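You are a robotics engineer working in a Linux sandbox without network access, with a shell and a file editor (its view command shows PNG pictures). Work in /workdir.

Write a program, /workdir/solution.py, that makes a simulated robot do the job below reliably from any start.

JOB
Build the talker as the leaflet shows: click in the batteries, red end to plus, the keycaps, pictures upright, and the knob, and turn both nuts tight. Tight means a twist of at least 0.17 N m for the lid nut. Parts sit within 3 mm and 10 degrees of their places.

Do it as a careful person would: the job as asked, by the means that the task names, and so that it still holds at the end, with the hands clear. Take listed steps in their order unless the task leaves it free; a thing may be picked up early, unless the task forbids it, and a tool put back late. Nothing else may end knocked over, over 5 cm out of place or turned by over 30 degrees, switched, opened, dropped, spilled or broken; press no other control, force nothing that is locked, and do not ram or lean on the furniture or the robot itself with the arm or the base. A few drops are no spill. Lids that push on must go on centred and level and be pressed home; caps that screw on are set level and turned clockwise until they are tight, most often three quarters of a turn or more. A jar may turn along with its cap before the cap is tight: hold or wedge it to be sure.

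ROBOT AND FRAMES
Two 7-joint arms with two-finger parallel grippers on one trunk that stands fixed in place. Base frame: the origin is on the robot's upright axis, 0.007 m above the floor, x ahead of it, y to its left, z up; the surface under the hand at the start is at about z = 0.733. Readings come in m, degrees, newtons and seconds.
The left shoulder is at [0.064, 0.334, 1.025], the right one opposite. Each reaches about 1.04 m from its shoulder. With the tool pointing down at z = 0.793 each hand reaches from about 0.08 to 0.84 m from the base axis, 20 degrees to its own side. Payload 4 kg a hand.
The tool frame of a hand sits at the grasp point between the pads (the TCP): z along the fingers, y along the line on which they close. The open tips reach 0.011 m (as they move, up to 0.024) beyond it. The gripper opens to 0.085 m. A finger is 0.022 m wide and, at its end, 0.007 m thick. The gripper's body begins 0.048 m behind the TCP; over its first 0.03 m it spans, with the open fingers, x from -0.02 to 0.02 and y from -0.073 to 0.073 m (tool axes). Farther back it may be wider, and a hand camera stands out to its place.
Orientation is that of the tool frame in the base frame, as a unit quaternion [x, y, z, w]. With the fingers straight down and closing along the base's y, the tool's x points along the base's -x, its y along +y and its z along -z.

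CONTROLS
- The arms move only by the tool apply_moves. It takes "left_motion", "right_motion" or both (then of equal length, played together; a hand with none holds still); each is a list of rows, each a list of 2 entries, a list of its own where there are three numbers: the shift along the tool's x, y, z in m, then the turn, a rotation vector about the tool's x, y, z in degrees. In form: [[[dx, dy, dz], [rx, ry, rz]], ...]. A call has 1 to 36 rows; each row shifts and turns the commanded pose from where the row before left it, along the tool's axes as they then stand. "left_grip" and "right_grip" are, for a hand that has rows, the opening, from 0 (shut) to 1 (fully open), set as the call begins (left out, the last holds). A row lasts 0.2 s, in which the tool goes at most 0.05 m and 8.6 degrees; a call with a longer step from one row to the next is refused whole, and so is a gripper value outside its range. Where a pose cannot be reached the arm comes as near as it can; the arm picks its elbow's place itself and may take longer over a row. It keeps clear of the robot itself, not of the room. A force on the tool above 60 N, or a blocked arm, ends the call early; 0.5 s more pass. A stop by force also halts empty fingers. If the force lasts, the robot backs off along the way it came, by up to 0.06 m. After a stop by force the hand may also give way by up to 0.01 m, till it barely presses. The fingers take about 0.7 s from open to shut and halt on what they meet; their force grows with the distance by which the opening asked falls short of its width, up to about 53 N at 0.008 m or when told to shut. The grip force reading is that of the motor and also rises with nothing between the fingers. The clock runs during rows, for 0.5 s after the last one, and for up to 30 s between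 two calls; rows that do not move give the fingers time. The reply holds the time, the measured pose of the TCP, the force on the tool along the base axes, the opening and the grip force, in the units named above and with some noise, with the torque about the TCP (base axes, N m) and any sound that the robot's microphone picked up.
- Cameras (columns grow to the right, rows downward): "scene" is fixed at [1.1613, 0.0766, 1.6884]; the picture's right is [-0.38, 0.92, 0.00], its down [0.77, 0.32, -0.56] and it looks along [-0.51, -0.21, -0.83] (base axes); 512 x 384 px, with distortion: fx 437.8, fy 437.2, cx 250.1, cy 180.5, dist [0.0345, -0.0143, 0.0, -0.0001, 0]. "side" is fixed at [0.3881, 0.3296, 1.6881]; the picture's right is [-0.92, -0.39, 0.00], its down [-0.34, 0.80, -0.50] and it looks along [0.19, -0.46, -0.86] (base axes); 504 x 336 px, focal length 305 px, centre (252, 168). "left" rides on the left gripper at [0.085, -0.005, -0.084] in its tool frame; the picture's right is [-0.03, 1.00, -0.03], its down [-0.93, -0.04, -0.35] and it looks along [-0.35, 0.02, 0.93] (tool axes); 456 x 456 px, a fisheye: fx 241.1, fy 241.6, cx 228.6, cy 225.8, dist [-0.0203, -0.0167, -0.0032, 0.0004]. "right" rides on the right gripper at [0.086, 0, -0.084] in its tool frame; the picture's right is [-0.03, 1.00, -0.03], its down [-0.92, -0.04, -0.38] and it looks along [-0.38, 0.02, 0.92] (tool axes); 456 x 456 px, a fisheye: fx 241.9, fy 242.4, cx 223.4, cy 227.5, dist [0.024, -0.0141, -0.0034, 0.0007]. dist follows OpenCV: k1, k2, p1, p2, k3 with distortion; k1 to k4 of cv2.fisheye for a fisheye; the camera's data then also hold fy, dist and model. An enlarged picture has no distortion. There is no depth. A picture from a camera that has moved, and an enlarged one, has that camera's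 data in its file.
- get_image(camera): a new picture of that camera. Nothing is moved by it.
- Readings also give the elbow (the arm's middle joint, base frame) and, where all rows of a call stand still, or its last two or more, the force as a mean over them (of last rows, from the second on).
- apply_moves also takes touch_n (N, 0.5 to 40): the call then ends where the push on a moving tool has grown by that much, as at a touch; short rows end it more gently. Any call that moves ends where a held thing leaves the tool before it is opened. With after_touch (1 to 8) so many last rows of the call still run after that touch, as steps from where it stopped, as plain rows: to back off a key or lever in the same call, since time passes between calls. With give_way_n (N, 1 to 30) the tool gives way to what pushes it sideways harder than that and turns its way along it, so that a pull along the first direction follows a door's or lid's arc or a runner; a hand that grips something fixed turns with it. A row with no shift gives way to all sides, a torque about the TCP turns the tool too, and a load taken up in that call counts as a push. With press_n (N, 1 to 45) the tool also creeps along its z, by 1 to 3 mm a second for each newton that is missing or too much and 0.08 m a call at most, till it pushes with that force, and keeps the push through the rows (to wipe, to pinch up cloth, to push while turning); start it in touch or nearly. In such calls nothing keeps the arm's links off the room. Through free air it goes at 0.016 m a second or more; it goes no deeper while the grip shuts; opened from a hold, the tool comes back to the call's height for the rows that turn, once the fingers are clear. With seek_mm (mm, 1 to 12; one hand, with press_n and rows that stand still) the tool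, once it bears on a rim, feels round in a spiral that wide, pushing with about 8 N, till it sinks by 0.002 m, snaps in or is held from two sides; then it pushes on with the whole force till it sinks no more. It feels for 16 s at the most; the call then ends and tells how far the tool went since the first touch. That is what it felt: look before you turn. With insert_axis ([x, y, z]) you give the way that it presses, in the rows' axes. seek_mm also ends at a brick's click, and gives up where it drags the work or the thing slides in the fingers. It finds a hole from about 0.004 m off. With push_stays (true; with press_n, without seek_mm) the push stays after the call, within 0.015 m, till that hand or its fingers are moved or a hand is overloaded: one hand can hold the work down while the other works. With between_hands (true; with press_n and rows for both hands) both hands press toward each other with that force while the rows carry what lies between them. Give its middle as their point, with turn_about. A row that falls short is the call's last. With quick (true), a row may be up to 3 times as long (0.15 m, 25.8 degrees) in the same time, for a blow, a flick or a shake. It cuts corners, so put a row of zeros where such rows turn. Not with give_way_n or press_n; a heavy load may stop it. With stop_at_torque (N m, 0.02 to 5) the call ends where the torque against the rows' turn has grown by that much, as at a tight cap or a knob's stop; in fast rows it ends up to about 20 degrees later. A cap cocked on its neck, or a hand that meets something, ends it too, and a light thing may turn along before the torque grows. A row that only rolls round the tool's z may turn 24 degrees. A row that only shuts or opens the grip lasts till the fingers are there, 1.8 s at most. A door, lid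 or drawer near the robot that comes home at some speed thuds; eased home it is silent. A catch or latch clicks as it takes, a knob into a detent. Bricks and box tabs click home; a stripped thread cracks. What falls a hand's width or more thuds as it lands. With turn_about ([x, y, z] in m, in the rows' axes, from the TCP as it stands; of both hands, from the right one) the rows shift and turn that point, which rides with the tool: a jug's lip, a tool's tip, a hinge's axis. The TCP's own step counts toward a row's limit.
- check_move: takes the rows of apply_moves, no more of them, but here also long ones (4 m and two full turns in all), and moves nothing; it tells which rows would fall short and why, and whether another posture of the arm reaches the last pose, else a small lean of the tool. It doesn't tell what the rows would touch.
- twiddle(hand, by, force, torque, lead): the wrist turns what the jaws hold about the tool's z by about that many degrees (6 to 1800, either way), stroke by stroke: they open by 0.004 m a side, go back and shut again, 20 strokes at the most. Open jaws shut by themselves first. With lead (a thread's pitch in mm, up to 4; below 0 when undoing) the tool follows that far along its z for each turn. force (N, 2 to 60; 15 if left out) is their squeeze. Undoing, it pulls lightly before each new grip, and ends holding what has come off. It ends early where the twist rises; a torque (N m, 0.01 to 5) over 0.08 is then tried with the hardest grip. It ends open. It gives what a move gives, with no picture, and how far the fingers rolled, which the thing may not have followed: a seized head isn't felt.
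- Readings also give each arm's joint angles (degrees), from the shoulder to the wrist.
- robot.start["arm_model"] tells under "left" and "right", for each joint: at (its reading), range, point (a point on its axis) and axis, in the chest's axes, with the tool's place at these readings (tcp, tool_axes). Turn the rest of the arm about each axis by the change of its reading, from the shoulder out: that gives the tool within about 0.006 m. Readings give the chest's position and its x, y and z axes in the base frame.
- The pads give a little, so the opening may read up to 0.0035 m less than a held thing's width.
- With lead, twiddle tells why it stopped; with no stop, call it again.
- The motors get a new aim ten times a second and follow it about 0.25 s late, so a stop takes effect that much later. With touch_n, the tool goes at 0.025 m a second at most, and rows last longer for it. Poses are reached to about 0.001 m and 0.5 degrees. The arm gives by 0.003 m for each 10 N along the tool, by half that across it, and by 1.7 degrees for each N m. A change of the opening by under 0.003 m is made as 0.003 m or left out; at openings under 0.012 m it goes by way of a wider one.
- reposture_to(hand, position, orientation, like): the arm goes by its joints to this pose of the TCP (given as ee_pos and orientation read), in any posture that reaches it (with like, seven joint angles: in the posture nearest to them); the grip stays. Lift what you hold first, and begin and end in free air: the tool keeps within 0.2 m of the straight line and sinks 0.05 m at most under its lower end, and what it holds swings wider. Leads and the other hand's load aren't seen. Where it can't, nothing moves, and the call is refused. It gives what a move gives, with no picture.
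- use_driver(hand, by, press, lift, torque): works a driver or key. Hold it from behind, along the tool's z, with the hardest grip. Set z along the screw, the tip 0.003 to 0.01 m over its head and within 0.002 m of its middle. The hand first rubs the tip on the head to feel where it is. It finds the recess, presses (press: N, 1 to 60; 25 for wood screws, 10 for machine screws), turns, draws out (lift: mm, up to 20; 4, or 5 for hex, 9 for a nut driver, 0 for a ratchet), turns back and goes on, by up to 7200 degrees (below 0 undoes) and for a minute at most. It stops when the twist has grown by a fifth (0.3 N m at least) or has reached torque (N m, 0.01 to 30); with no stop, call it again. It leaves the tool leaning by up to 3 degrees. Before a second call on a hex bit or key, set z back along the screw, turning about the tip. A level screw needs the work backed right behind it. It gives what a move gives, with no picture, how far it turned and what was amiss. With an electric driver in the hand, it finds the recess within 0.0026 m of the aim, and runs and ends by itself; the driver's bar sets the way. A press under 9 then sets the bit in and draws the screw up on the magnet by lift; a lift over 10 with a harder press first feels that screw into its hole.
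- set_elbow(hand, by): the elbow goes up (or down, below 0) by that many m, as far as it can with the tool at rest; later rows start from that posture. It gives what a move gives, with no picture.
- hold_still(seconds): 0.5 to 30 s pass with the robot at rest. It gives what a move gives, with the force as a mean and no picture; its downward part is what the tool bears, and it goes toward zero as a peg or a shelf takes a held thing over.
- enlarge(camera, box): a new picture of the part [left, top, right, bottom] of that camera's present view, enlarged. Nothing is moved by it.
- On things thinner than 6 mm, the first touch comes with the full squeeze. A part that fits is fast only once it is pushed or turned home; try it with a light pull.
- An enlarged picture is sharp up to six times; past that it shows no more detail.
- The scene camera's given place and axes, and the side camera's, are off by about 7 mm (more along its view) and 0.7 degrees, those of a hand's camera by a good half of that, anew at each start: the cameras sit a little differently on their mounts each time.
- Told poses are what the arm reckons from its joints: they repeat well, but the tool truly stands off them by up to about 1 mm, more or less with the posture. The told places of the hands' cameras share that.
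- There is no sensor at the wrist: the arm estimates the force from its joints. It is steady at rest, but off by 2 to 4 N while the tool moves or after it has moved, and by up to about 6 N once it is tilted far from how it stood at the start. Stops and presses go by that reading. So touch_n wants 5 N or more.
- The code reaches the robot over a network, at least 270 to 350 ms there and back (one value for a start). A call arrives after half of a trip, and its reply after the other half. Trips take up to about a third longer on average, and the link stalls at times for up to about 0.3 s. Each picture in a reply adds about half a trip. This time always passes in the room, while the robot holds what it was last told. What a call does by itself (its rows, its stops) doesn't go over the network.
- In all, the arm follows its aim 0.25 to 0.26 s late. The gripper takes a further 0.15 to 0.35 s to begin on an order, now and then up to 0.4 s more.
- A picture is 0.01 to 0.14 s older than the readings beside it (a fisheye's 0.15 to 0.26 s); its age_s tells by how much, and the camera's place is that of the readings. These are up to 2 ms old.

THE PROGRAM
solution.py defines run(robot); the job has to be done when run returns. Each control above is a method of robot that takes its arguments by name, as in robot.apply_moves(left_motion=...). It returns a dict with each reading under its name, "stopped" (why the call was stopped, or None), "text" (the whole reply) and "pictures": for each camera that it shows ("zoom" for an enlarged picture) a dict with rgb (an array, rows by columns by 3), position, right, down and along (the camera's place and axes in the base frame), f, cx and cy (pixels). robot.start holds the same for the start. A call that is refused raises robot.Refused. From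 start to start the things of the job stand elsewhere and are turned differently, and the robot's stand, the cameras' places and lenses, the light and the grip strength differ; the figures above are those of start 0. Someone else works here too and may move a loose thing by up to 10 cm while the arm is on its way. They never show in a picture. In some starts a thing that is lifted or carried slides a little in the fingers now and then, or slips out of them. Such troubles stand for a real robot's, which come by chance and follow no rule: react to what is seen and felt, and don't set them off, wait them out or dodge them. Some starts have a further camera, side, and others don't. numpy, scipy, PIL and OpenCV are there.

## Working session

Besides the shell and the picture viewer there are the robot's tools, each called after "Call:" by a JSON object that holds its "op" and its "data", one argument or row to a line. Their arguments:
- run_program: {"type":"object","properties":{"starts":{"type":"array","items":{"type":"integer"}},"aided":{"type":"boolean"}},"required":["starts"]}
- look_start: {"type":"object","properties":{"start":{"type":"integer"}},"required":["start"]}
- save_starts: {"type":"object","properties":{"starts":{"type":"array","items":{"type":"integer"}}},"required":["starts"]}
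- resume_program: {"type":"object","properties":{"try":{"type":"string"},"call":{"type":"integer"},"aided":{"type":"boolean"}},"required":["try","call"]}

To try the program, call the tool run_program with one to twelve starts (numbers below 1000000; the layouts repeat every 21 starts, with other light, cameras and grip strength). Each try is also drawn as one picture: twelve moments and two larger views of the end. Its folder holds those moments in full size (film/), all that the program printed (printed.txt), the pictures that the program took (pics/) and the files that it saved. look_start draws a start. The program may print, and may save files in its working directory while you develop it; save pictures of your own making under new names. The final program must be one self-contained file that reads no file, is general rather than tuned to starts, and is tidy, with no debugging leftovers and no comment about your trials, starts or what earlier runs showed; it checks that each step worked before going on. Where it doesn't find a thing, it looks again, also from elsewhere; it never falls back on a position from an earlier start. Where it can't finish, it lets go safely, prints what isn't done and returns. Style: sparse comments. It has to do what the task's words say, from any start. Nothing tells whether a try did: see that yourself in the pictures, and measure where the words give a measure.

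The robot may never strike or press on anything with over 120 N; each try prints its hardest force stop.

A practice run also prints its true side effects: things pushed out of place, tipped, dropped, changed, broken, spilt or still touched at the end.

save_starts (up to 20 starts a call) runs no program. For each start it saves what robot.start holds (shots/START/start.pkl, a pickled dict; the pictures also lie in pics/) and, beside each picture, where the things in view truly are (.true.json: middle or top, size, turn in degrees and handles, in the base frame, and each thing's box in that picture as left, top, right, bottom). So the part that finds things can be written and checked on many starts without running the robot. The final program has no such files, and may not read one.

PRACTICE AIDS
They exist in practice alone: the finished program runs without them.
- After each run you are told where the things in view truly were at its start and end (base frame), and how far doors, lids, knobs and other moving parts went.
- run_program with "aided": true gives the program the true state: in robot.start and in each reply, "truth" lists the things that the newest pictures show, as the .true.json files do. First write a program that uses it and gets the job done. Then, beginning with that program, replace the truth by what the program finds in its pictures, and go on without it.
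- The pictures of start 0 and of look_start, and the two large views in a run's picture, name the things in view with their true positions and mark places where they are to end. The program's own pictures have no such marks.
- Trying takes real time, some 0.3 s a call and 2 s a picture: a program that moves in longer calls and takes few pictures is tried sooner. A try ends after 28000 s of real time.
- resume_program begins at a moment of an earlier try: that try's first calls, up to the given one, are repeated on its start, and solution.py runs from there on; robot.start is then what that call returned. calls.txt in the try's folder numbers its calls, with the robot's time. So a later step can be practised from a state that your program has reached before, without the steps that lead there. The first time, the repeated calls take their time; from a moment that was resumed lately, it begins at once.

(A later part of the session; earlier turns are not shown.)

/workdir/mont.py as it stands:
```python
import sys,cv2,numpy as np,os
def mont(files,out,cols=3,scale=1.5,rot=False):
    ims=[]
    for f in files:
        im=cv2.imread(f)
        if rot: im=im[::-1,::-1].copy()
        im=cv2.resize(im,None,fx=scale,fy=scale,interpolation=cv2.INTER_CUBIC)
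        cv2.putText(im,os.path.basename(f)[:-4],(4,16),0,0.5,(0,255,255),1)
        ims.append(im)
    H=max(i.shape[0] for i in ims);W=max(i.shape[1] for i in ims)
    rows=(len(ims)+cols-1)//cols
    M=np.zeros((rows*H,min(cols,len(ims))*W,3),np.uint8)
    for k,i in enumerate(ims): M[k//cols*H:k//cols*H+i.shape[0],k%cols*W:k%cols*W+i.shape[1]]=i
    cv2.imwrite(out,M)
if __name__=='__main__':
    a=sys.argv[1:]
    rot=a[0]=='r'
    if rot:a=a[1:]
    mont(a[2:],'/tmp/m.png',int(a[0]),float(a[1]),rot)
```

View /tmp/m.png

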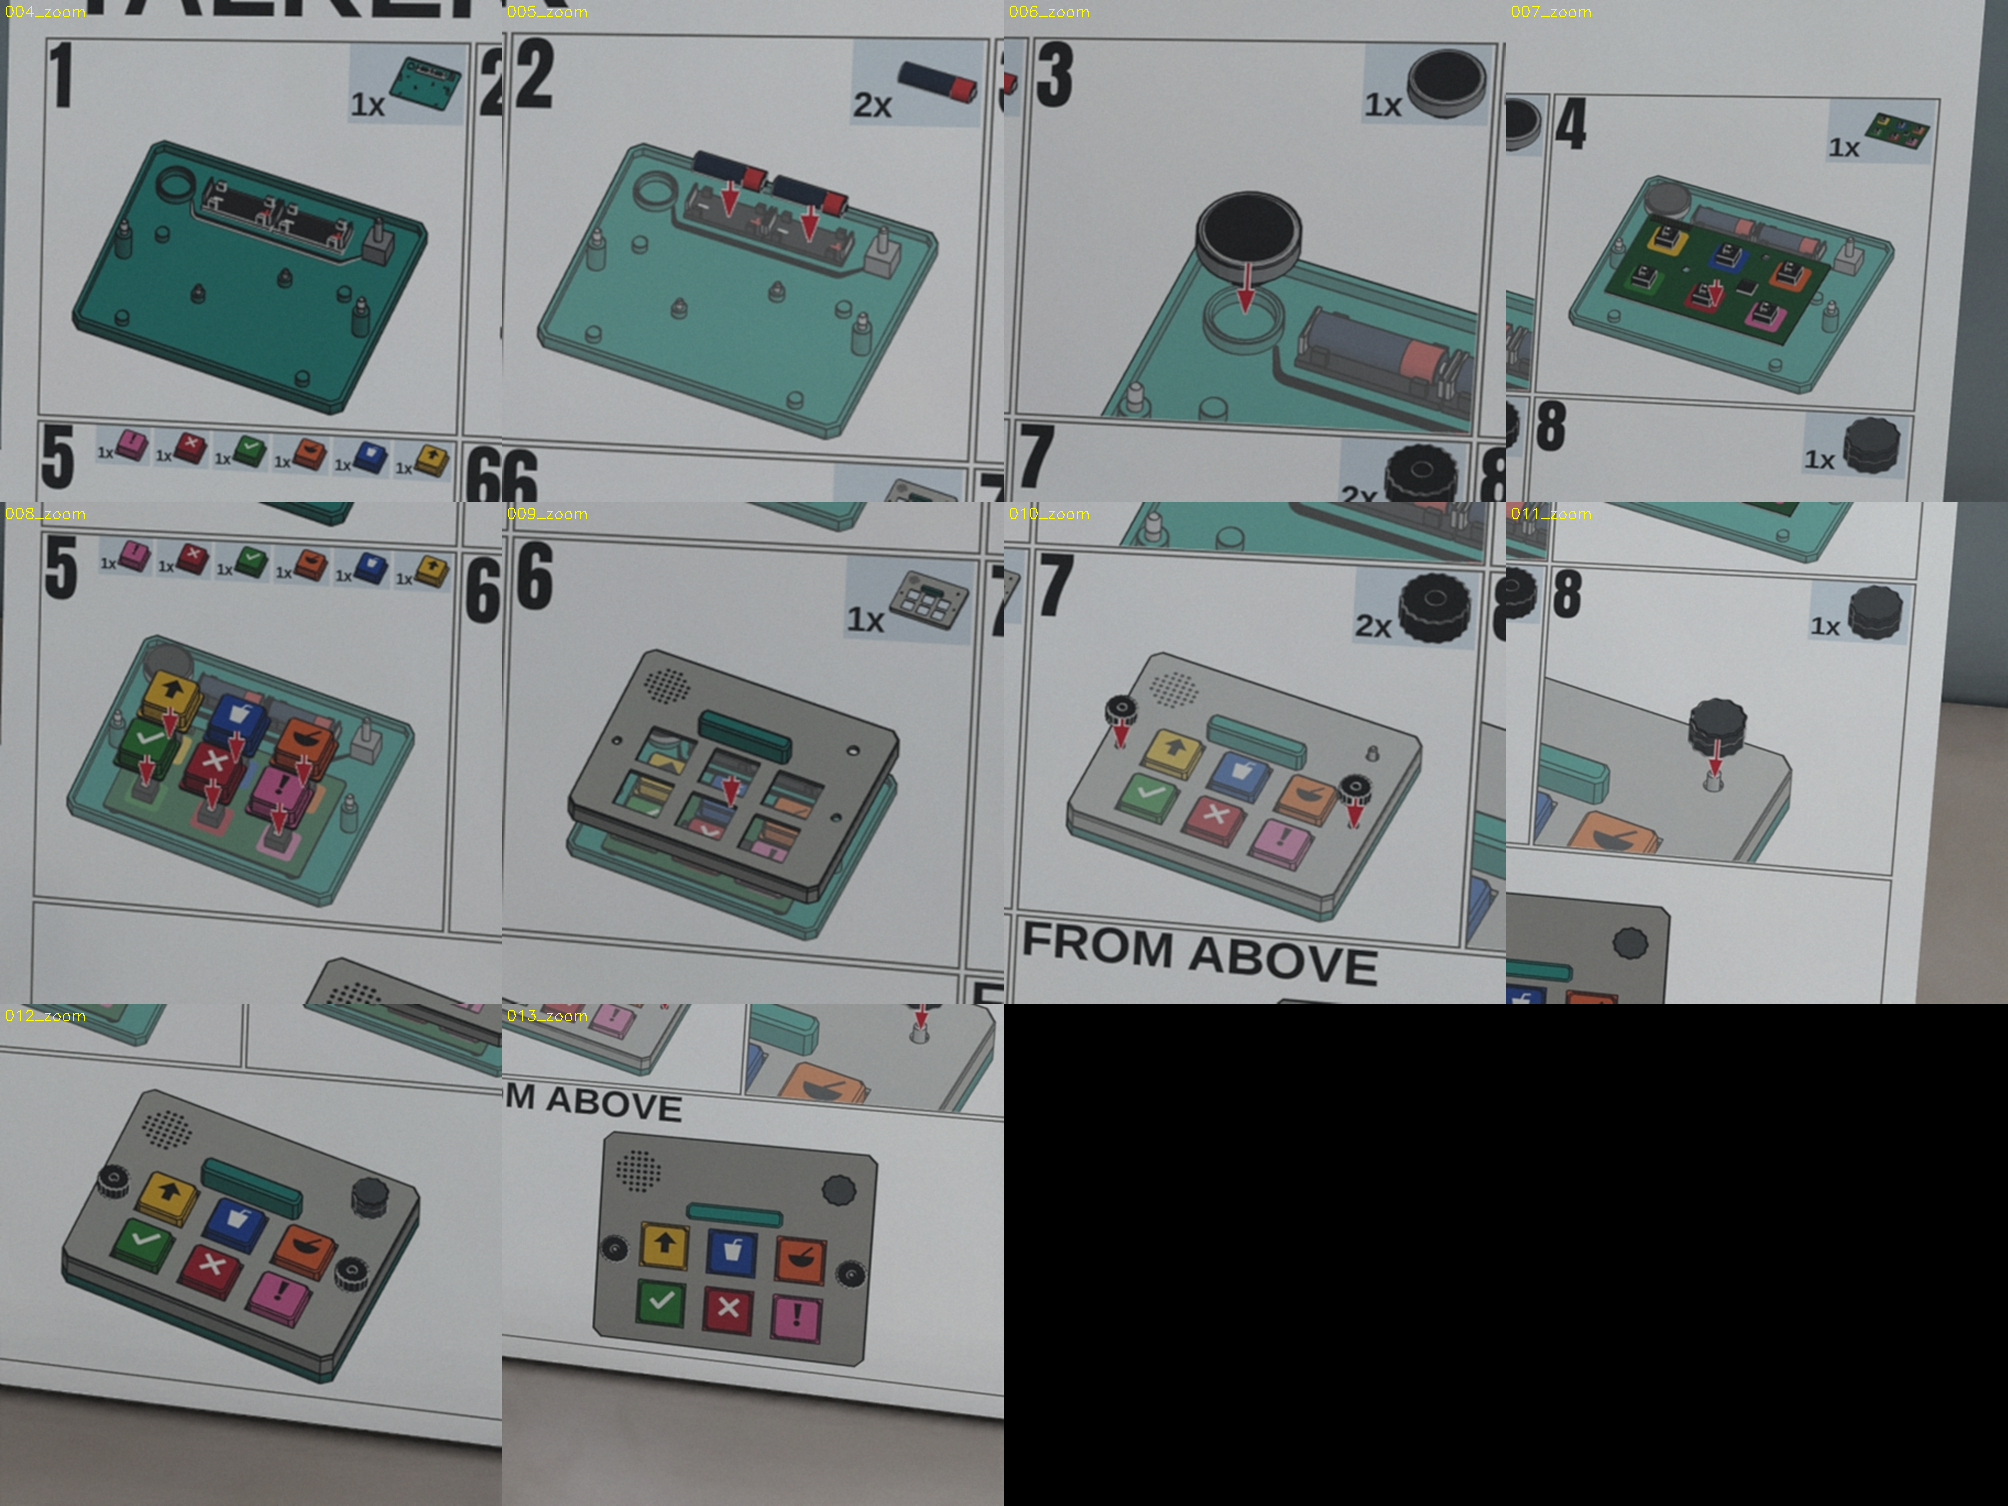

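```bash
cd /workdir && cat > kin.py <<'E'
import pickle,numpy as np
from scipy.spatial.transform import Rotation as Rot
np.set_printoptions(suppress=True,precision=4,linewidth=200)
d=pickle.load(open('shots/0/start.pkl','rb'))
def fk(m,q):
    R=np.eye(3);t=np.zeros(3);pts=[]
    for a,p,q0,qi in zip(m['axis'],m['point'],m['at'],q):
        a=np.array(a);p=np.array(p)
        pts.append(R@p+t)
        Ri=Rot.from_rotvec(a/np.linalg.norm(a)*np.radians(qi-q0)).as_matrix()
        t=t+R@(p-Ri@p);R=R@Ri
    return R@m['tcp']+t,R@np.array(m['tool_axes']).T,np.array(pts)
for h in('left','right'):
    m=d['arm_model'][h]
    for q in([0]*7,[0,30,0,80,0,70,0],[20,30,0,80,0,70,0],[0,30,0,80,0,70,20]):
        p,R,pts=fk(m,q);print(h,q,p,'x',R[:,0],'z',R[:,2])
        if not any(q):print(pts)
E
python3 kin.py
```

```text
left [0, 0, 0, 0, 0, 0, 0] [0.06   0.3287 1.0445] x [-1.      0.0001  0.    ] z [0.     0.0001 1.    ]
[[ 0.06    0.33   -0.1284]
 [ 0.06    0.3354  0.    ]
 [ 0.06    0.3418  0.2104]
 [ 0.06    0.3354  0.4207]
 [ 0.06    0.329   0.6292]
 [ 0.06    0.3288  0.735 ]
 [ 0.0599  0.3287  0.9024]]
left [0, 30, 0, 80, 0, 70, 0] [ 0.5657  0.3287 -0.0526] x [ 1.     -0.0002 -0.    ] z [-0.  0. -1.]
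left [20, 30, 0, 80, 0, 70, 0] [ 0.5348  0.1558 -0.0526] x [ 0.9396 -0.3422 -0.    ] z [-0.  0. -1.]
left [0, 30, 0, 80, 0, 70, 20] [ 0.5657  0.3287 -0.0526] x [ 0.9396 -0.3422 -0.    ] z [-0.  0. -1.]
right [0, 0, 0, 0, 0, 0, 0] [ 0.0602 -0.3287  1.0447] x [-1.      0.0001  0.0001] z [ 0.0001 -0.0001  1.    ]
[[ 0.06   -0.33   -0.1284]
 [ 0.06   -0.3353  0.    ]
 [ 0.06   -0.3418  0.2104]
 [ 0.06   -0.3354  0.4208]
 [ 0.0601 -0.3291  0.6292]
 [ 0.0602 -0.3288  0.7352]
 [ 0.0602 -0.3287  0.9026]]
right [0, 30, 0, 80, 0, 70, 0] [ 0.5657 -0.3287 -0.0527] x [ 1.      0.0001 -0.0001] z [-0.0001 -0.0001 -1.    ]
right [20, 30, 0, 80, 0, 70, 0] [ 0.5348 -0.1558 -0.0527] x [ 0.9396  0.3422 -0.0001] z [-0.0001 -0.0002 -1.    ]
right [0, 30, 0, 80, 0, 70, 20] [ 0.5657 -0.3287 -0.0527] x [ 0.9396  0.3422 -0.0002] z [-0.0001 -0.0001 -1.    ]
```

Call:
{"op": "save_starts", "data": {
  "starts": [21,42,23,22]
}}

```text
shots/21: start.pkl, pics/000_scene.true.json, pics/000_right.true.json, pics/000_left.true.json, pics/000_side.true.json
shots/42: start.pkl, pics/000_scene.true.json, pics/000_right.true.json, pics/000_left.true.json, pics/000_side.true.json
shots/23: start.pkl, 
shots/22: start.pkl, pics/000_scene.true.json, pics/000_right.true.json, pics/000_left.true.json, pics/000_side.true.json
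```

```bash
cd /workdir && python3 - <<'E'
import json,glob,pickle,numpy as np
for s in (0,21,42,1,22):
    th={}
    for f in glob.glob(f'shots/{s}/pics/*.true.json'):
        for t in json.load(open(f))['things']:
            th[(t['name'],tuple(t['centre']))]=t
    d=pickle.load(open(f'shots/{s}/start.pkl','rb'))
    print(s,d['left_ee_pos'],d['right_ee_pos'],d['chest position'],d['pictures']['right']['position'],d['pictures']['right']['along'],d['pictures']['right']['f'],d['pictures']['right']['dist'])
    print('  '+' '.join(f"{n[:8]}{c}{t['yaw']}" for (n,c),t in sorted(th.items())))
for s in range(21):
    d=pickle.load(open(f'shots/{s}/start.pkl','rb'))
    print(s,d['left_joint angles'],d['right_joint angles'],d['left_orientation'],d['right_orientation'],np.round(d['pictures']['right']['position']-d['right_ee_pos'],3),d['pictures']['right']['along'],d['pictures']['right']['f'])
E
python3 mont.py 3 1.3 shots/{0,21,42,1,22,23}/pics/000_scene.png
```

```text
0 [0.3743, 0.0365, 1.0314] [0.492, -0.4266, 1.0736] [0.0001, -0.0002, 1.0246] [ 0.4056 -0.426   1.1575] [ 0.3833  0.0186 -0.9235] 241.9 [ 0.024  -0.0141 -0.0034  0.0007]
  battery(0.44, -0.451, 0.74)-73.0 battery(0.472, -0.594, 0.74)-32.0 battery (0.49, -0.366, 0.737)-86.0 drink ke(0.601, -0.643, 0.741)-3.0 eat keyc(0.622, 0.123, 0.741)-138.0 help key(0.613, 0.295, 0.741)82.0 lid nut(0.521, -0.163, 0.739)-37.0 lid nut(0.765, -0.367, 0.739)1.0 more key(0.595, -0.458, 0.741)34.0 no keyca(0.531, -0.074, 0.741)-60.0 speaker(0.821, -0.253, 0.744)25.0 switch b(0.802, -0.57, 0.743)164.0 talker c(0.677, -0.195, 0.755)-108.0 talker l(0.757, 0.046, 0.752)-113.0 volume k(0.427, -0.547, 0.742)-79.0 yes keyc(0.567, -0.557, 0.741)134.0
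21 [0.3739, 0.043, 1.0548] [0.4217, -0.4875, 1.0628] [-0.0, 0.0001, 1.0249] [ 0.3371 -0.4931  1.1436] [ 0.3934  0.0381 -0.9186] 233.9 [-0.0135 -0.0088 -0.0037 -0.    ]
  battery(0.44, -0.451, 0.74)-73.0 battery(0.472, -0.594, 0.74)-32.0 battery (0.49, -0.366, 0.737)-86.0 drink ke(0.601, -0.643, 0.741)-3.0 eat keyc(0.622, 0.123, 0.741)-138.0 help key(0.613, 0.295, 0.741)82.0 lid nut(0.521, -0.163, 0.739)-37.0 lid nut(0.765, -0.367, 0.739)1.0 more key(0.595, -0.458, 0.741)34.0 no keyca(0.531, -0.074, 0.741)-60.0 speaker(0.821, -0.253, 0.744)25.0 switch b(0.802, -0.57, 0.743)164.0 talker c(0.677, -0.195, 0.755)-108.0 talker l(0.757, 0.046, 0.752)-113.0 volume k(0.427, -0.547, 0.742)-79.0 yes keyc(0.567, -0.557, 0.741)134.0
42 [0.3762, -0.0017, 1.0199] [0.516, -0.5114, 1.0389] [-0.0001, 0.0, 1.0249] [ 0.4395 -0.5094  1.1163] [ 4.439e-01 -7.000e-04 -8.961e-01] 234.0 [ 0.0217 -0.0078 -0.0019  0.001 ]
  battery(0.44, -0.451, 0.74)-73.0 battery(0.472, -0.594, 0.74)-32.0 battery (0.49, -0.366, 0.737)-86.0 drink ke(0.601, -0.643, 0.741)-3.0 eat keyc(0.622, 0.123, 0.741)-138.0 help key(0.613, 0.295, 0.741)82.0 lid nut(0.521, -0.163, 0.739)-37.0 lid nut(0.765, -0.367, 0.739)1.0 more key(0.595, -0.458, 0.741)34.0 no keyca(0.531, -0.074, 0.741)-60.0 speaker(0.821, -0.253, 0.744)25.0 switch b(0.802, -0.57, 0.743)164.0 talker c(0.677, -0.195, 0.755)-108.0 talker l(0.757, 0.046, 0.752)-113.0 volume k(0.427, -0.547, 0.742)-79.0 yes keyc(0.567, -0.557, 0.741)134.0
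1 [0.5392, 0.0715, 1.0405] [0.4965, -0.3831, 1.0321] [-0.0, -0.0001, 1.0249] [ 0.4152 -0.3866  1.1086] [ 0.4313  0.0695 -0.8995] 235.7 [-0.0194 -0.0125 -0.0004  0.0012]
  battery(0.617, -0.179, 0.756)12.0 battery(0.866, -0.039, 0.756)91.0 battery (0.571, -0.232, 0.753)-102.0 drink ke(0.73, -0.498, 0.757)-102.0 eat keyc(0.711, -0.382, 0.757)-84.0 help key(0.822, 0.012, 0.757)15.0 lid nut(0.532, -0.36, 0.755)75.0 lid nut(0.602, 0.226, 0.755)-143.0 more key(0.874, -0.274, 0.757)20.0 no keyca(0.609, 0.348, 0.757)83.0 speaker(0.533, -0.306, 0.759)58.0 switch b(0.732, -0.218, 0.758)98.0 talker c(0.663, 0.004, 0.77)-164.0 talker l(0.766, 0.247, 0.768)-92.0 volume k(0.625, 0.435, 0.757)29.0 yes keyc(0.638, -0.339, 0.757)-80.0
22 [0.5334, 0.1027, 1.0161] [0.4642, -0.2835, 1.0329] [-0.0003, -0.0001, 1.0246] [ 0.3874 -0.279   1.1097] [ 0.4923 -0.052  -0.8688] 231.2 [-0.0133 -0.0126  0.0001  0.0009]
  battery(0.617, -0.179, 0.756)12.0 battery(0.866, -0.039, 0.756)91.0 battery (0.571, -0.232, 0.753)-102.0 drink ke(0.73, -0.498, 0.757)-102.0 eat keyc(0.711, -0.382, 0.757)-84.0 help key(0.822, 0.012, 0.757)15.0 lid nut(0.532, -0.36, 0.755)75.0 lid nut(0.602, 0.226, 0.755)-143.0 more key(0.874, -0.274, 0.757)20.0 no keyca(0.609, 0.348, 0.757)83.0 speaker(0.533, -0.306, 0.759)58.0 switch b(0.732, -0.218, 0.758)98.0 talker c(0.663, 0.004, 0.77)-164.0 talker l(0.766, 0.247, 0.768)-92.0 volume k(0.625, 0.435, 0.757)29.0 yes keyc(0.638, -0.339, 0.757)-80.0
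0 [44.0, 17.6, 1.6, 88.1, -0.5, 74.4, 137.6] [28.0, 26.4, 65.3, 81.0, -23.9, 87.6, -144.2] [0.0, 1.0, 0.0, 0.0] [0.0, 1.0, 0.001, 0.0] [-0.086  0.001  0.084] [ 0.3833  0.0186 -0.9235] 241.9
1 [2.6, 45.3, -62.7, 60.1, 39.3, 93.8, 126.8] [37.0, 30.2, 71.0, 87.8, -28.7, 82.4, -144.6] [0.0, 1.0, 0.0, 0.001] [0.0, 1.0, 0.0, 0.001] [-0.081 -0.004  0.077] [ 0.4313  0.0695 -0.8995] 235.7
2 [-2.5, 32.3, -41.9, 73.8, 21.1, 81.6, 142.0] [-38.1, 38.5, -82.1, 89.5, 38.2, 85.4, 134.5] [-0.001, 1.0, -0.001, 0.0] [0.001, 1.0, 0.0, 0.001] [-0.086 -0.004  0.081] [ 0.3665  0.0367 -0.9298] 233.4
3 [-17.7, 23.5, -43.6, 84.3, 16.3, 78.7, 153.3] [6.1, 22.7, -34.7, 82.8, 12.9, 78.5, 138.7] [0.0, 1.0, 0.0, 0.0] [0.001, 1.0, 0.0, 0.0] [-0.084  0.004  0.081] [ 0.3653 -0.0633 -0.9287] 238.0
4 [3.9, 19.6, -32.6, 85.0, 10.6, 78.6, 142.9] [-22.5, 26.7, -49.4, 91.1, 21.0, 71.9, 149.5] [0.0, 1.0, 0.0, 0.0] [0.001, 1.0, 0.0, 0.0] [-0.082 -0.     0.08 ] [ 0.414   0.0445 -0.9092] 248.5
5 [2.5, 21.6, -38.4, 80.4, 13.4, 82.6, 139.3] [-24.3, 36.2, -66.0, 86.5, 33.3, 78.9, 136.0] [0.001, 1.0, 0.0, 0.0] [0.001, 1.0, 0.001, 0.001] [-0.08  -0.001  0.083] [ 0.3567 -0.0267 -0.9338] 248.0
6 [-10.2, 32.4, -44.9, 85.9, 23.5, 71.4, 142.2] [-38.1, 31.4, -76.1, 84.2, 30.3, 87.8, 142.8] [0.0, 1.0, 0.0, 0.0] [0.002, 1.0, 0.001, 0.0] [-0.083 -0.005  0.081] [ 0.3618 -0.0221 -0.932 ] 226.0
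7 [-29.5, 50.8, -77.1, 78.2, 49.1, 87.7, 136.8] [9.9, 20.2, -28.0, 78.7, 9.4, 83.4, 142.4] [0.001, 1.0, 0.0, -0.001] [0.0, 1.0, 0.0, 0.0] [-0.08   0.006  0.084] [ 0.3629  0.0072 -0.9318] 231.3
8 [-8.2, 32.1, -42.3, 85.4, 22.3, 71.1, 143.0] [-0.2, 20.3, -38.4, 84.8, 12.6, 79.3, 141.1] [0.0, 1.0, 0.0, 0.0] [0.0, 1.0, 0.001, 0.0] [-0.078 -0.006  0.082] [ 0.3771 -0.0526 -0.9247] 242.2
9 [-0.3, 16.6, -33.3, 86.3, 9.1, 79.8, 146.5] [-13.0, 32.2, -50.3, 82.7, 24.9, 76.8, 141.4] [0.0, 1.0, -0.001, 0.0] [0.0, 1.0, 0.0, 0.0] [-0.082 -0.006  0.082] [ 0.4544 -0.0132 -0.8907] 251.5
10 [21.3, 21.3, 39.9, 84.4, -13.8, 79.2, -160.7] [1.8, 32.8, -37.8, 72.1, 19.6, 81.4, 142.1] [0.001, 1.0, 0.0, 0.0] [0.0, 1.0, 0.0, -0.001] [-0.078  0.004  0.081] [ 0.4231 -0.0085 -0.9061] 233.3
11 [-9.8, 31.0, -48.0, 77.1, 22.8, 81.6, 142.8] [-40.3, 33.3, -79.7, 86.6, 32.7, 87.2, 140.8] [0.0, 1.0, 0.0, 0.0] [0.0, 1.0, 0.0, 0.001] [-0.08   0.001  0.078] [ 0.4734 -0.0552 -0.8791] 225.8
12 [-15.6, 32.7, -52.1, 85.6, 26.3, 74.5, 140.9] [-29.3, 43.1, -65.0, 79.7, 38.8, 81.2, 144.9] [0.0, 1.0, 0.0, 0.0] [-0.001, 1.0, 0.0, 0.0] [-0.085  0.     0.083] [ 0.4665  0.0292 -0.884 ] 218.3
13 [56.5, 26.0, 10.3, 79.0, -4.6, 75.4, 134.0] [11.6, 15.3, 46.9, 89.9, -11.2, 79.7, -143.8] [0.0, 1.0, 0.0, 0.0] [-0.001, 1.0, -0.001, 0.0] [-0.079  0.004  0.082] [ 0.3516 -0.0062 -0.9361] 243.3
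14 [0.3, 20.1, -37.7, 84.7, 12.3, 79.4, 141.4] [-52.6, 30.4, -85.9, 88.7, 30.2, 89.1, 146.7] [0.001, 1.0, 0.0, 0.0] [0.001, 1.0, 0.001, -0.001] [-0.077  0.002  0.08 ] [ 0.4821 -0.0162 -0.876 ] 236.6
15 [26.9, 24.9, 54.3, 86.2, -20.3, 79.2, -151.3] [17.4, 22.8, -21.6, 79.1, 8.4, 79.7, 140.9] [0.001, 1.0, 0.001, 0.001] [0.0, 1.0, 0.0, 0.0] [-0.076  0.002  0.079] [ 0.4566 -0.0378 -0.8888] 243.8
16 [0.3, 20.4, -37.9, 85.2, 12.6, 78.8, 141.2] [39.2, 28.2, 66.6, 93.9, -26.6, 75.7, -148.2] [0.001, 1.0, 0.0, -0.001] [0.0, 1.0, 0.0, 0.0] [-0.078  0.005  0.079] [ 0.3725 -0.0672 -0.9256] 224.4
17 [31.2, 27.8, 54.8, 88.2, -23.1, 76.0, -153.9] [-4.7, 26.3, 37.0, 81.8, -15.9, 77.2, -137.6] [0.0, 1.0, 0.001, 0.001] [0.0, 1.0, 0.0, 0.0] [-0.081  0.006  0.082] [ 0.4973  0.0558 -0.8659] 238.1
18 [-14.3, 29.2, -44.5, 88.5, 21.2, 71.0, 146.4] [-7.7, 27.9, -40.7, 77.6, 18.0, 80.9, 147.4] [-0.001, 1.0, -0.001, 0.0] [0.001, 1.0, 0.0, 0.001] [-0.083  0.002  0.081] [ 0.3797  0.0662 -0.9227] 254.7
19 [-1.0, 33.9, -39.7, 78.0, 21.6, 75.7, 141.0] [-37.5, 33.8, -66.6, 90.5, 31.6, 76.7, 147.0] [0.002, 1.0, 0.001, 0.0] [0.0, 1.0, 0.0, 0.0] [-0.08   0.005  0.078] [ 0.469  -0.0162 -0.883 ] 234.3
20 [18.5, 21.6, -19.6, 75.8, 7.2, 83.7, 142.5] [-28.7, 43.9, -64.5, 80.2, 39.5, 80.1, 144.0] [0.001, 1.0, 0.0, 0.001] [0.001, 1.0, 0.0, 0.0] [-0.079  0.006  0.082] [ 0.4535  0.0601 -0.8893] 226.2
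```

View /tmp/m.png

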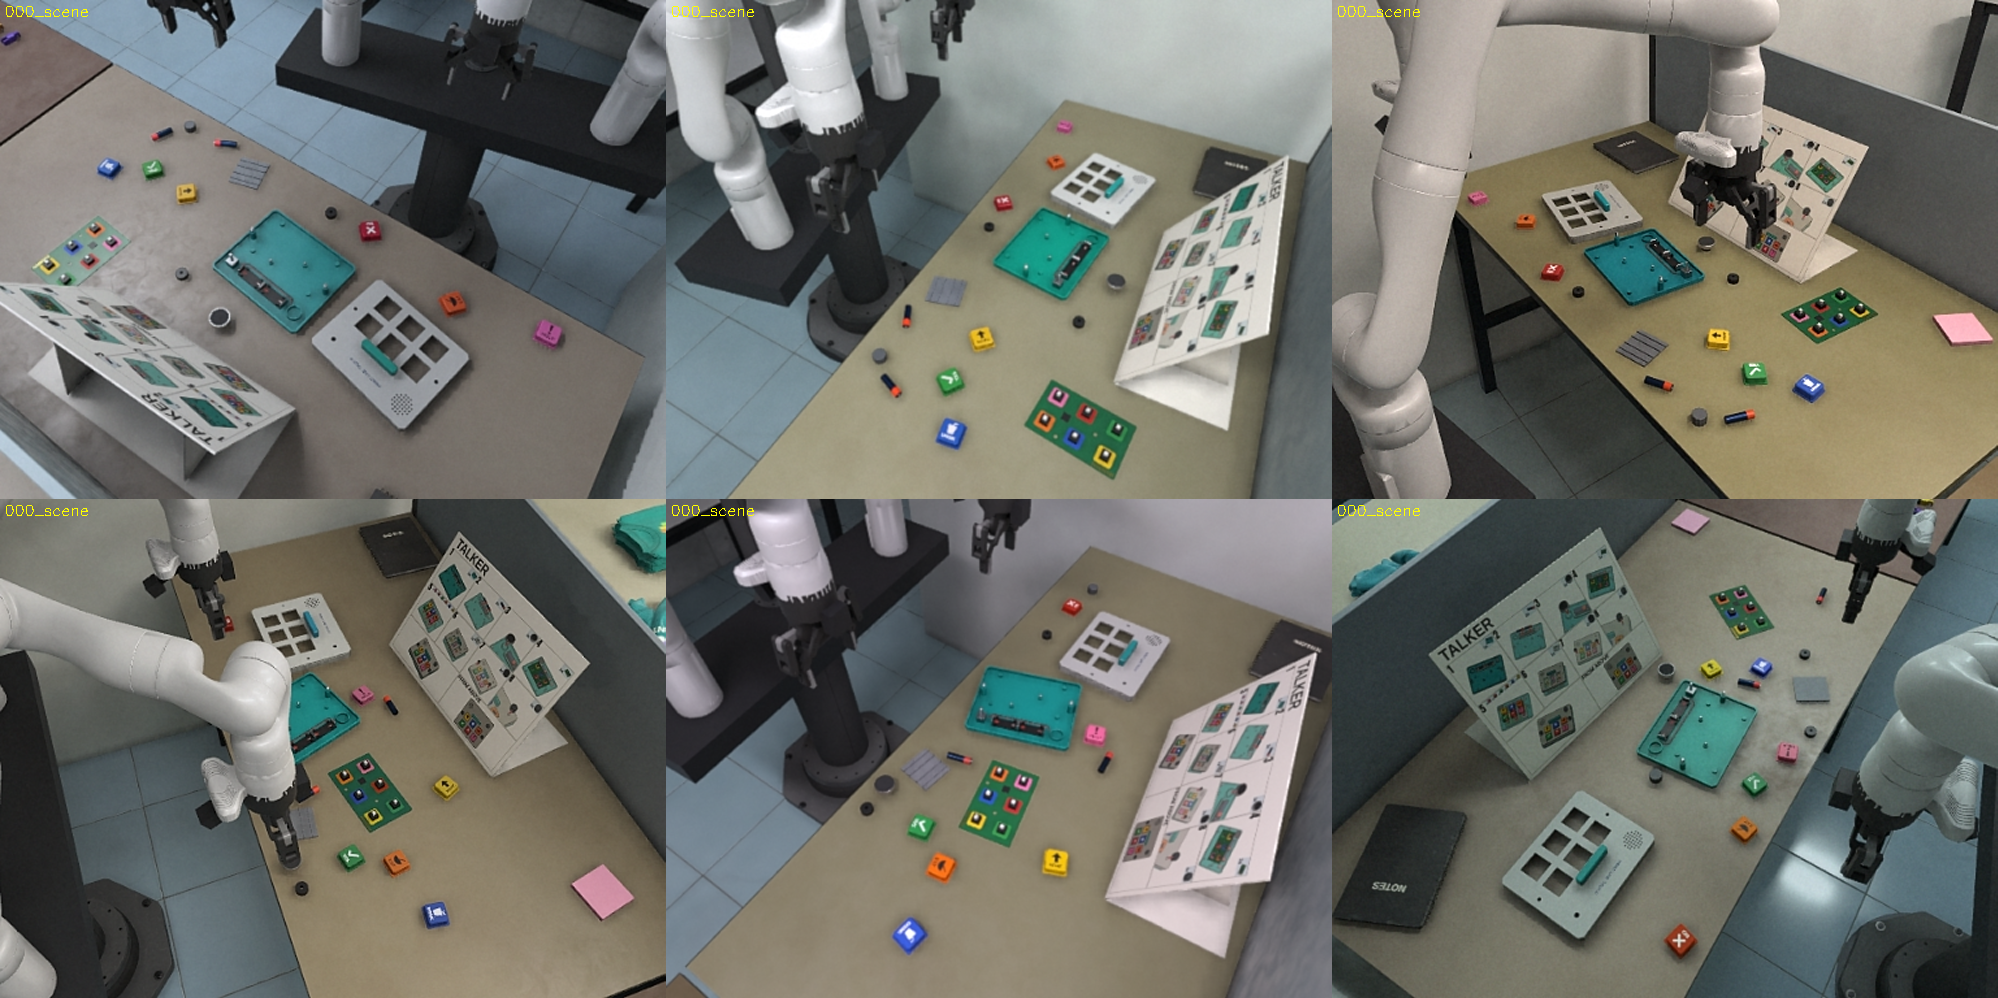

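```bash
cd /workdir && cat > lib0.py <<'E'
import numpy as np, pickle, time, cv2
from scipy.spatial.transform import Rotation as Rot
np.set_printoptions(suppress=True, linewidth=200)
def down(yaw=0., tilt=0.):
    return Rot.from_euler('z', yaw, degrees=True) * Rot.from_quat([1,0,0,0]) * Rot.from_euler('y', tilt, degrees=True)
SH = {'left': np.array([.06,.33,1.0246]), 'right': np.array([.06,-.33,1.0246])}
def ik(h, p, R):
    sg = 1 if h == 'right' else -1
    w = p - 0.3095*R.apply([0,0,1]) - SH[h]
    d = np.linalg.norm(w); a, b = .4208, .3144
    if d > .730: return None
    az = np.arctan2(w[1], w[0])
    j4 = np.arccos((d*d-a*a-b*b)/(2*a*b))
    j2 = np.arctan2(np.hypot(*w[:2]), w[2]) - np.arctan2(b*np.sin(j4), a+b*np.cos(j4))
    W = (Rot.from_euler('ZY', [az, j2+j4]).inv()*R*Rot.from_euler('z', np.pi)).as_euler('ZYZ')
    return np.degrees([sg*az, j2, 0, j4, -sg*W[0], W[1], -sg*W[2]])
def azim(h, P): return np.degrees(np.arctan2(P[1]-SH[h][1], P[0]-SH[h][0]))
def proj(c, P):
    P = np.atleast_2d(P) - c['position']
    X = np.stack([P@c['right'], P@c['down'], P@c['along']], 1)
    if c.get('model') == 'fisheye':
        r = np.hypot(X[:,0], X[:,1])+1e-12; th = np.arctan2(r, X[:,2]); k = c['dist']
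        td = th*(1+k[0]*th**2+k[1]*th**4+k[2]*th**6+k[3]*th**8)
        return np.stack([c['cx']+c['f']*td*X[:,0]/r, c['cy']+c['fy']*td*X[:,1]/r], 1)
    return np.stack([c['cx']+c['f']*X[:,0]/X[:,2], c['cy']+c.get('fy',c['f'])*X[:,1]/X[:,2]], 1)

LOG = []
def ext(robot, cam, P, rad):
    c = robot.start['pictures'][cam]; u = proj(c, np.array(P))[0]; h = c['f']*rad/np.linalg.norm(np.array(P)-c['position'])
    return robot.enlarge(camera=cam, box=[int(u[0]-h), int(u[1]-h), int(u[0]+h), int(u[1]+h)])
class Arm:
    def __init__(s, robot, h):
        s.r, s.h = robot, h
        s.take(robot.start)
        c = robot.start['pictures'].get(h) or robot.get_image(camera=h)['pictures'][h]
        s.c = {k: v for k, v in c.items() if k != 'rgb'}
        s.loc = {k: s.R.inv().apply(c[k] - (s.p if k == 'position' else 0)) for k in ('position','right','down','along')}
    def take(s, o):
        s.o = o; s.p = np.array(o[s.h+'_ee_pos']); s.R = Rot.from_quat(o[s.h+'_orientation'])
    def cam(s):
        c = dict(s.c)
        for k, v in s.loc.items(): c[k] = s.R.apply(v) + (s.p if k == 'position' else 0)
        return c
    def zoom(s, P, rad, tag=''):
        c = s.cam(); P = np.array(P)
        d = P-c['position']
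        u = proj(c, P)[0]; h = max(c['f']*rad/np.linalg.norm(d), 38)
        box = [u[0]-h, u[1]-h, u[0]+h, u[1]+h]
        o = s.r.enlarge(camera=s.h, box=[int(round(np.clip(b,0,456))) for b in box])
        z = o['pictures']['zoom']
        print(' ', tag, np.round(box), z['f'], z['cx'], z['cy'], proj(z, P).round())
        LOG.append(dict(tag=tag, hand=s.h, pic=z, p=s.o[s.h+'_ee_pos'], q=s.o[s.h+'_orientation'], joints=s.o[s.h+'_joint angles'], width=s.o[s.h+'_width'], truth=o.get('truth')))
        return z
    def view(s, P, dist, yaw=0, tilt=22):
        R = down(yaw+azim(s.h, P), tilt)
        p = np.array(P) - R.apply(s.loc['along'])*dist - R.apply(s.loc['position'])
        return s.go(p, R)
    def rep(s, tag, p, R, o):
        s.take(o)
        print(tag, s.h, np.round(p,4), 'err', np.round((s.p-p)*1000,1), np.round((R.inv()*s.R).as_rotvec(degrees=True),2), o[s.h+'_joint angles'], o['stopped'], o[s.h+'_ft_force'], o[s.h+'_width'], o[s.h+'_finger_force'], o['time_s'], [(k, v) for k, v in o.items() if not k.startswith(('left','right','chest')) and k not in ('stopped','text','time_s','truth','pictures')])
        return o
    def posture(s, p, R):
        q = ik(s.h, np.array(p), R); print('like', q.round(1))
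        return s.rep('posture', p, R, s.r.reposture_to(hand=s.h, position=list(p), orientation=list(R.as_quat()), like=list(q)))
    def go(s, p, R=None, grip=None, step=0.045, still=2, **kw):
        R = s.R if R is None else R
        p = np.array(p, float)
        q = ik(s.h, p, R)
        if q is None or abs(q[5]) > 115 or abs(q[6]) > 172:
            print('unreachable', p, q); return None
        rv = (s.R.inv()*R).as_rotvec()
        n = max(1, int(np.ceil(max(np.linalg.norm(p-s.p)/step, np.degrees(np.linalg.norm(rv))/8))))
        rows = []
        c = s.R
        for i in range(n):
            rows.append([list(c.inv().apply((p-s.p)/n)), list(np.degrees(rv)/n)])
            c = c*Rot.from_rotvec(rv/n)
        rows += [[[0,0,0],[0,0,0]]]*still
        a = {s.h+'_motion': rows}
        if grip is not None: a[s.h+'_grip'] = grip
        return s.rep('go', p, R, s.r.apply_moves(**a, **kw))
E
cp lib0.py solution.py; cat >> solution.py <<'E'
def run(robot):
    R = Arm(robot, 'right'); L = Arm(robot, 'left')
    T = {}
    for t in robot.start['truth']: T.setdefault(t['name'], t)
    L.posture([0.4, 0.3, 1.05], down(0))
    R.posture([0.5, -0.3, 1.05], down(0))
    ext(robot, 'side', R.p+[0,0,.1], .2)
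    P = T['talker case']['centre']
    for yaw, tilt in [(0,22),(0,0),(0,45),(70,0),(140,-10),(70,35),(-70,0),(-140,-10),(-70,35)]:
        if R.view(P, 0.25, yaw, tilt): R.zoom(P, .14, 'talker case')
    R.go([0.6,-0.45,0.85], down(-20)); ext(robot, 'side', R.p+[0,0,.1], .16); ext(robot, 'scene', R.p+[0,0,.1], .16)
    for i in range(3): R.go([0.6,-0.45,0.85], down(-20))
    for n, rad in [('lid nut',.02),('more keycap',.035),('battery',.035),('volume knob',.02)]:
        P = T[n]['centre']
        for yaw, tilt in [(0,22),(0,70),(80,60),(-80,60)]:
            if R.view(P, 0.2, yaw, tilt): R.zoom(P, rad, n)
    for n, rad in [('switch board',.1),('speaker',.03)]:
        P = T[n]['centre']
        for yaw, tilt in [(0,35),(0,75),(30,60),(-30,60)]:
            if R.view(P, 0.22, yaw, tilt):
                R.zoom(P, rad, n)
                if n == 'switch board': R.zoom(P, .045, n)
    pickle.dump(LOG, open('log.pkl','wb'))
E
```

```text
(no output)
```

Call:
{"op": "run_program", "data": {
  "starts": [0],
  "aided": true
}}

```text
start 0: the program crashed; ended at 17 s after 3 calls; force stops 0; side effects: none; picture: runs/006_start0/film.png
truly, at the start (base frame, m): talker case middle [0.677, -0.195, 0.755], turned -108.0 degrees; speaker middle [0.821, -0.253, 0.744], turned 25.0 degrees; switch board middle [0.802, -0.57, 0.743], turned 164.0 degrees; talker lid middle [0.757, 0.046, 0.752], turned -113.0 degrees; battery middle [0.472, -0.594, 0.74], turned -32.0 degrees; battery middle [0.44, -0.451, 0.74], turned -73.0 degrees; more keycap middle [0.595, -0.458, 0.741], turned 34.0 degrees; drink keycap middle [0.601, -0.643, 0.741], turned -3.0 degrees; eat keycap middle [0.622, 0.123, 0.741], turned -138.0 degrees; yes keycap middle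 [0.567, -0.557, 0.741], turned 134.0 degrees; no keycap middle [0.531, -0.074, 0.741], turned -60.0 degrees; help keycap middle [0.613, 0.295, 0.741], turned 82.0 degrees; lid nut middle [0.521, -0.163, 0.739], turned -37.0 degrees; lid nut middle [0.765, -0.367, 0.739], turned 1.0 degrees; volume knob middle [0.427, -0.547, 0.742], turned -79.0 degrees; battery rest middle [0.49, -0.366, 0.737], turned -86.0 degrees
truly, at the end (base frame, m): talker case middle [0.677, -0.195, 0.755], turned -108.0 degrees; speaker middle [0.821, -0.253, 0.744], turned 25.0 degrees; switch board middle [0.802, -0.57, 0.743], turned 164.0 degrees; talker lid middle [0.757, 0.046, 0.752], turned -113.0 degrees; battery middle [0.472, -0.594, 0.74], turned -32.0 degrees; battery middle [0.44, -0.451, 0.74], turned -73.0 degrees; more keycap middle [0.595, -0.458, 0.741], turned 34.0 degrees; drink keycap middle [0.601, -0.643, 0.741], turned -3.0 degrees; eat keycap middle [0.622, 0.123, 0.741], turned -138.0 degrees; yes keycap middle [0.567, -0.557, 0.741], turned 134.0 degrees; no keycap middle [0.531, -0.074, 0.741], turned -60.0 degrees; help keycap middle [0.613, 0.295, 0.741], turned 82.0 degrees; lid nut middle [0.521, -0.163, 0.739], turned -37.0 degrees; lid nut middle [0.765, -0.367, 0.739], turned 1.0 degrees; volume knob middle [0.427, -0.547, 0.742], turned -79.0 degrees; battery rest middle [0.49, -0.366, 0.737], turned -86.0 degrees
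like [  5.    5.2   0.  100.3   0.   74.5  -5. ]
posture left [0.4  0.3  1.05] err [-0.3  0.  -0.3] [-0.23 -0.11  0.11] [6.0, 5.2, 1.4, 100.4, -0.3, 74.5, -4.4] None [0.2, -0.4, 0.0] 0.0852 0.0 8.0 []
like [ 3.9 18.5  0.  83.3 -0.  78.2 -3.9]
posture right [ 0.5  -0.3   1.05] err [ 0.   0.  -0.4] [-0.23 -0.11  0.23] [5.3, 18.5, 2.1, 83.3, -0.5, 78.3, -3.4] None [-2.2, -0.6, -1.6] 0.0852 0.0 16.1 []
Traceback (most recent call last):
  File "solution.py", line 88, in run
    ext(robot, 'side', R.p+[0,0,.1], .2)
    ~~~^^^^^^^^^^^^^^^^^^^^^^^^^^^^^^^^^
  File "solution.py", line 30, in ext
    return robot.enlarge(camera=cam, box=[int(u[0]-h), int(u[1]-h), int(u[0]+h), int(u[1]+h)])
           ~~~~~~~~~~~~~^^^^^^^^^^^^^^^^^^^^^^^^^^^^^^^^^^^^^^^^^^^^^^^^^^^^^^^^^^^^^^^^^^^^^^
Refused: -10 is not a number from 0 to 336
```

```bash
cd /workdir && python3 - <<'E'
for f in ('lib0.py','solution.py'):
    s=open(f).read()
    s=s.replace("box=[int(u[0]-h), int(u[1]-h), int(u[0]+h), int(u[1]+h)])","box=[int(v) for v in np.clip([u[0]-h, u[1]-h, u[0]+h, u[1]+h], 0, c['rgb'].shape[1::-1]*2)])")
    s=s.replace("    return np.degrees([sg*az","    if abs(W[0]) > np.pi/2 and W[1] < 1: W = [W[0]-np.pi*np.sign(W[0]), -W[1], W[2]-np.pi*np.sign(W[2])]\n    return np.degrees([sg*az")
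    open(f,'w').write(s)
E
```

```text
(no output)
```

Call:
{"op": "run_program", "data": {
  "starts": [0],
  "aided": true
}}

```text
start 0: the program ran to its end; ended at 127 s after 66 calls; force stops 0; side effects: none; picture: runs/007_start0/film.png
truly, at the start (base frame, m): talker case middle [0.677, -0.195, 0.755], turned -108.0 degrees; speaker middle [0.821, -0.253, 0.744], turned 25.0 degrees; switch board middle [0.802, -0.57, 0.743], turned 164.0 degrees; talker lid middle [0.757, 0.046, 0.752], turned -113.0 degrees; battery middle [0.472, -0.594, 0.74], turned -32.0 degrees; battery middle [0.44, -0.451, 0.74], turned -73.0 degrees; more keycap middle [0.595, -0.458, 0.741], turned 34.0 degrees; drink keycap middle [0.601, -0.643, 0.741], turned -3.0 degrees; eat keycap middle [0.622, 0.123, 0.741], turned -138.0 degrees; yes keycap middle [0.567, -0.557, 0.741], turned 134.0 degrees; no keycap middle [0.531, -0.074, 0.741], turned -60.0 degrees; help keycap middle [0.613, 0.295, 0.741], turned 82.0 degrees; lid nut middle [0.521, -0.163, 0.739], turned -37.0 degrees; lid nut middle [0.765, -0.367, 0.739], turned 1.0 degrees; volume knob middle [0.427, -0.547, 0.742], turned -79.0 degrees; battery rest middle [0.49, -0.366, 0.737], turned -86.0 degrees
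truly, at the end (base frame, m): talker case middle [0.677, -0.195, 0.755], turned -108.0 degrees; speaker middle [0.821, -0.253, 0.744], turned 25.0 degrees; switch board middle [0.802, -0.57, 0.743], turned 164.0 degrees; talker lid middle [0.757, 0.046, 0.752], turned -113.0 degrees; battery middle [0.472, -0.594, 0.74], turned -32.0 degrees; battery middle [0.44, -0.451, 0.74], turned -73.0 degrees; more keycap middle [0.595, -0.458, 0.741], turned 34.0 degrees; drink keycap middle [0.601, -0.643, 0.741], turned -3.0 degrees; eat keycap middle [0.622, 0.123, 0.741], turned -138.0 degrees; yes keycap middle [0.567, -0.557, 0.741], turned 134.0 degrees; no keycap middle [0.531, -0.074, 0.741], turned -60.0 degrees; help keycap middle [0.613, 0.295, 0.741], turned 82.0 degrees; lid nut middle [0.521, -0.163, 0.739], turned -37.0 degrees; lid nut middle [0.765, -0.367, 0.739], turned 1.0 degrees; volume knob middle [0.427, -0.547, 0.742], turned -79.0 degrees; leaflet middle [0.974, -0.285, 0.866], turned -99.0 degrees
354559  0.76732591] [-24.32091378 127.38415964   0.         161.94649499  97.51379512 174.05443435  95.40049535]
go right [ 0.3639 -0.6143  0.784 ] err [0.2 0.2 0.4] [-0.16 -0.17  0.2 ] [-90.4, 65.5, -25.0, 92.5, -28.6, 64.0, 143.0] None [-1.6, -3.1, -0.9] 0.0852 0.0 101.4 []
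  volume knob [185. 190. 261. 266.] 1427.3 230.1 224.7 [[228. 226.]]
go right [ 0.4633 -0.4622  0.784 ] err [ -63.9 -100.6    0. ] [ 91.13  -0.24 -52.49] [-121.2, 119.6, -84.2, 144.8, -40.3, -56.7, 150.0] None [-3.7, -0.2, -1.7] 0.0852 0.1 105.4 []
  volume knob [157. 268. 233. 344.] 1251.6 391.4 -211.1 [[236. 204.]]
go right [ 0.7367 -0.5442  0.8395] err [-0.5 -1.  -1. ] [-0.03 -0.03  0.4 ] [-50.8, 91.9, -102.7, 86.0, -59.7, -80.7, 127.8] None [-1.8, -0.1, -2.0] 0.0852 0.0 108.8 []
  switch board [112. 117. 333. 338.] 431.9 229.9 227.8 [[228. 227.]]
  switch board [172. 177. 272. 277.] 1074.2 234.2 230.1 [[228. 228.]]
unreachable [ 0.69323678 -0.5301399   0.77186838] [-17.22503708  70.54109043   0.         115.22627863 179.31618035  80.76695004 179.92886079]
go right [ 0.699  -0.5875  0.8008] err [-0.2 -0.9  0.4] [-0.13 -0.3  -0.31] [-77.3, 105.3, -94.6, 95.2, -68.2, -36.4, 172.4] None [-2.4, -1.4, -1.6] 0.0852 0.0 112.1 []
  switch board [112. 117. 332. 337.] 434.1 231.1 229.0 [[229. 228.]]
  switch board [173. 177. 272. 276.] 1085.3 231.9 232.3 [[226. 229.]]
go right [ 0.7354 -0.4896  0.8008] err [0.8 0.7 0.2] [ 0.1  -0.07  0.06] [-32.4, 105.6, -95.1, 93.5, -14.5, -108.0, 86.2] None [-2.9, 0.9, -1.4] 0.0852 0.0 116.2 []
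  switch board [115. 118. 335. 337.] 434.8 223.9 227.8 [[225. 227.]]
  switch board [175. 178. 274. 277.] 1085.3 222.4 227.8 [[226. 226.]]
go right [ 0.7508 -0.2556  0.8405] err [-0.6 -0.2  0.7] [0.2  0.1  0.07] [-27.5, 94.1, -106.3, 89.5, -57.4, -84.9, 127.7] None [-1.0, -1.2, -1.5] 0.0852 0.0 120.0 []
  speaker [186. 189. 262. 265.] 1429.7 224.2 230.9 [[224. 227.]]
unreachable [ 0.7053881  -0.26022173  0.77286838] [  6.50630132  70.67438934   0.         117.90110408 179.2917539   83.57482193 179.89066897]
go right [ 0.7337 -0.3104  0.8018] err [-0.3 -0.3 -0.1] [ 0.13 -0.22 -0.01] [-54.9, 108.6, -97.9, 98.1, -66.5, -40.5, 173.2] None [-2.3, -2.3, -0.6] 0.0852 0.0 122.8 []
  speaker [186. 189. 262. 265.] 1429.7 224.2 230.9 [[224. 223.]]
go right [ 0.7277 -0.2061  0.8018] err [ 0.1  0.1 -0. ] [-0.23  0.09 -0.07] [-8.8, 107.6, -96.8, 96.5, -11.9, -111.3, 87.8] None [-2.6, -1.2, -1.2] 0.0852 0.1 126.3 []
  speaker [185. 190. 261. 266.] 1427.3 230.1 224.7 [[227. 223.]]
```

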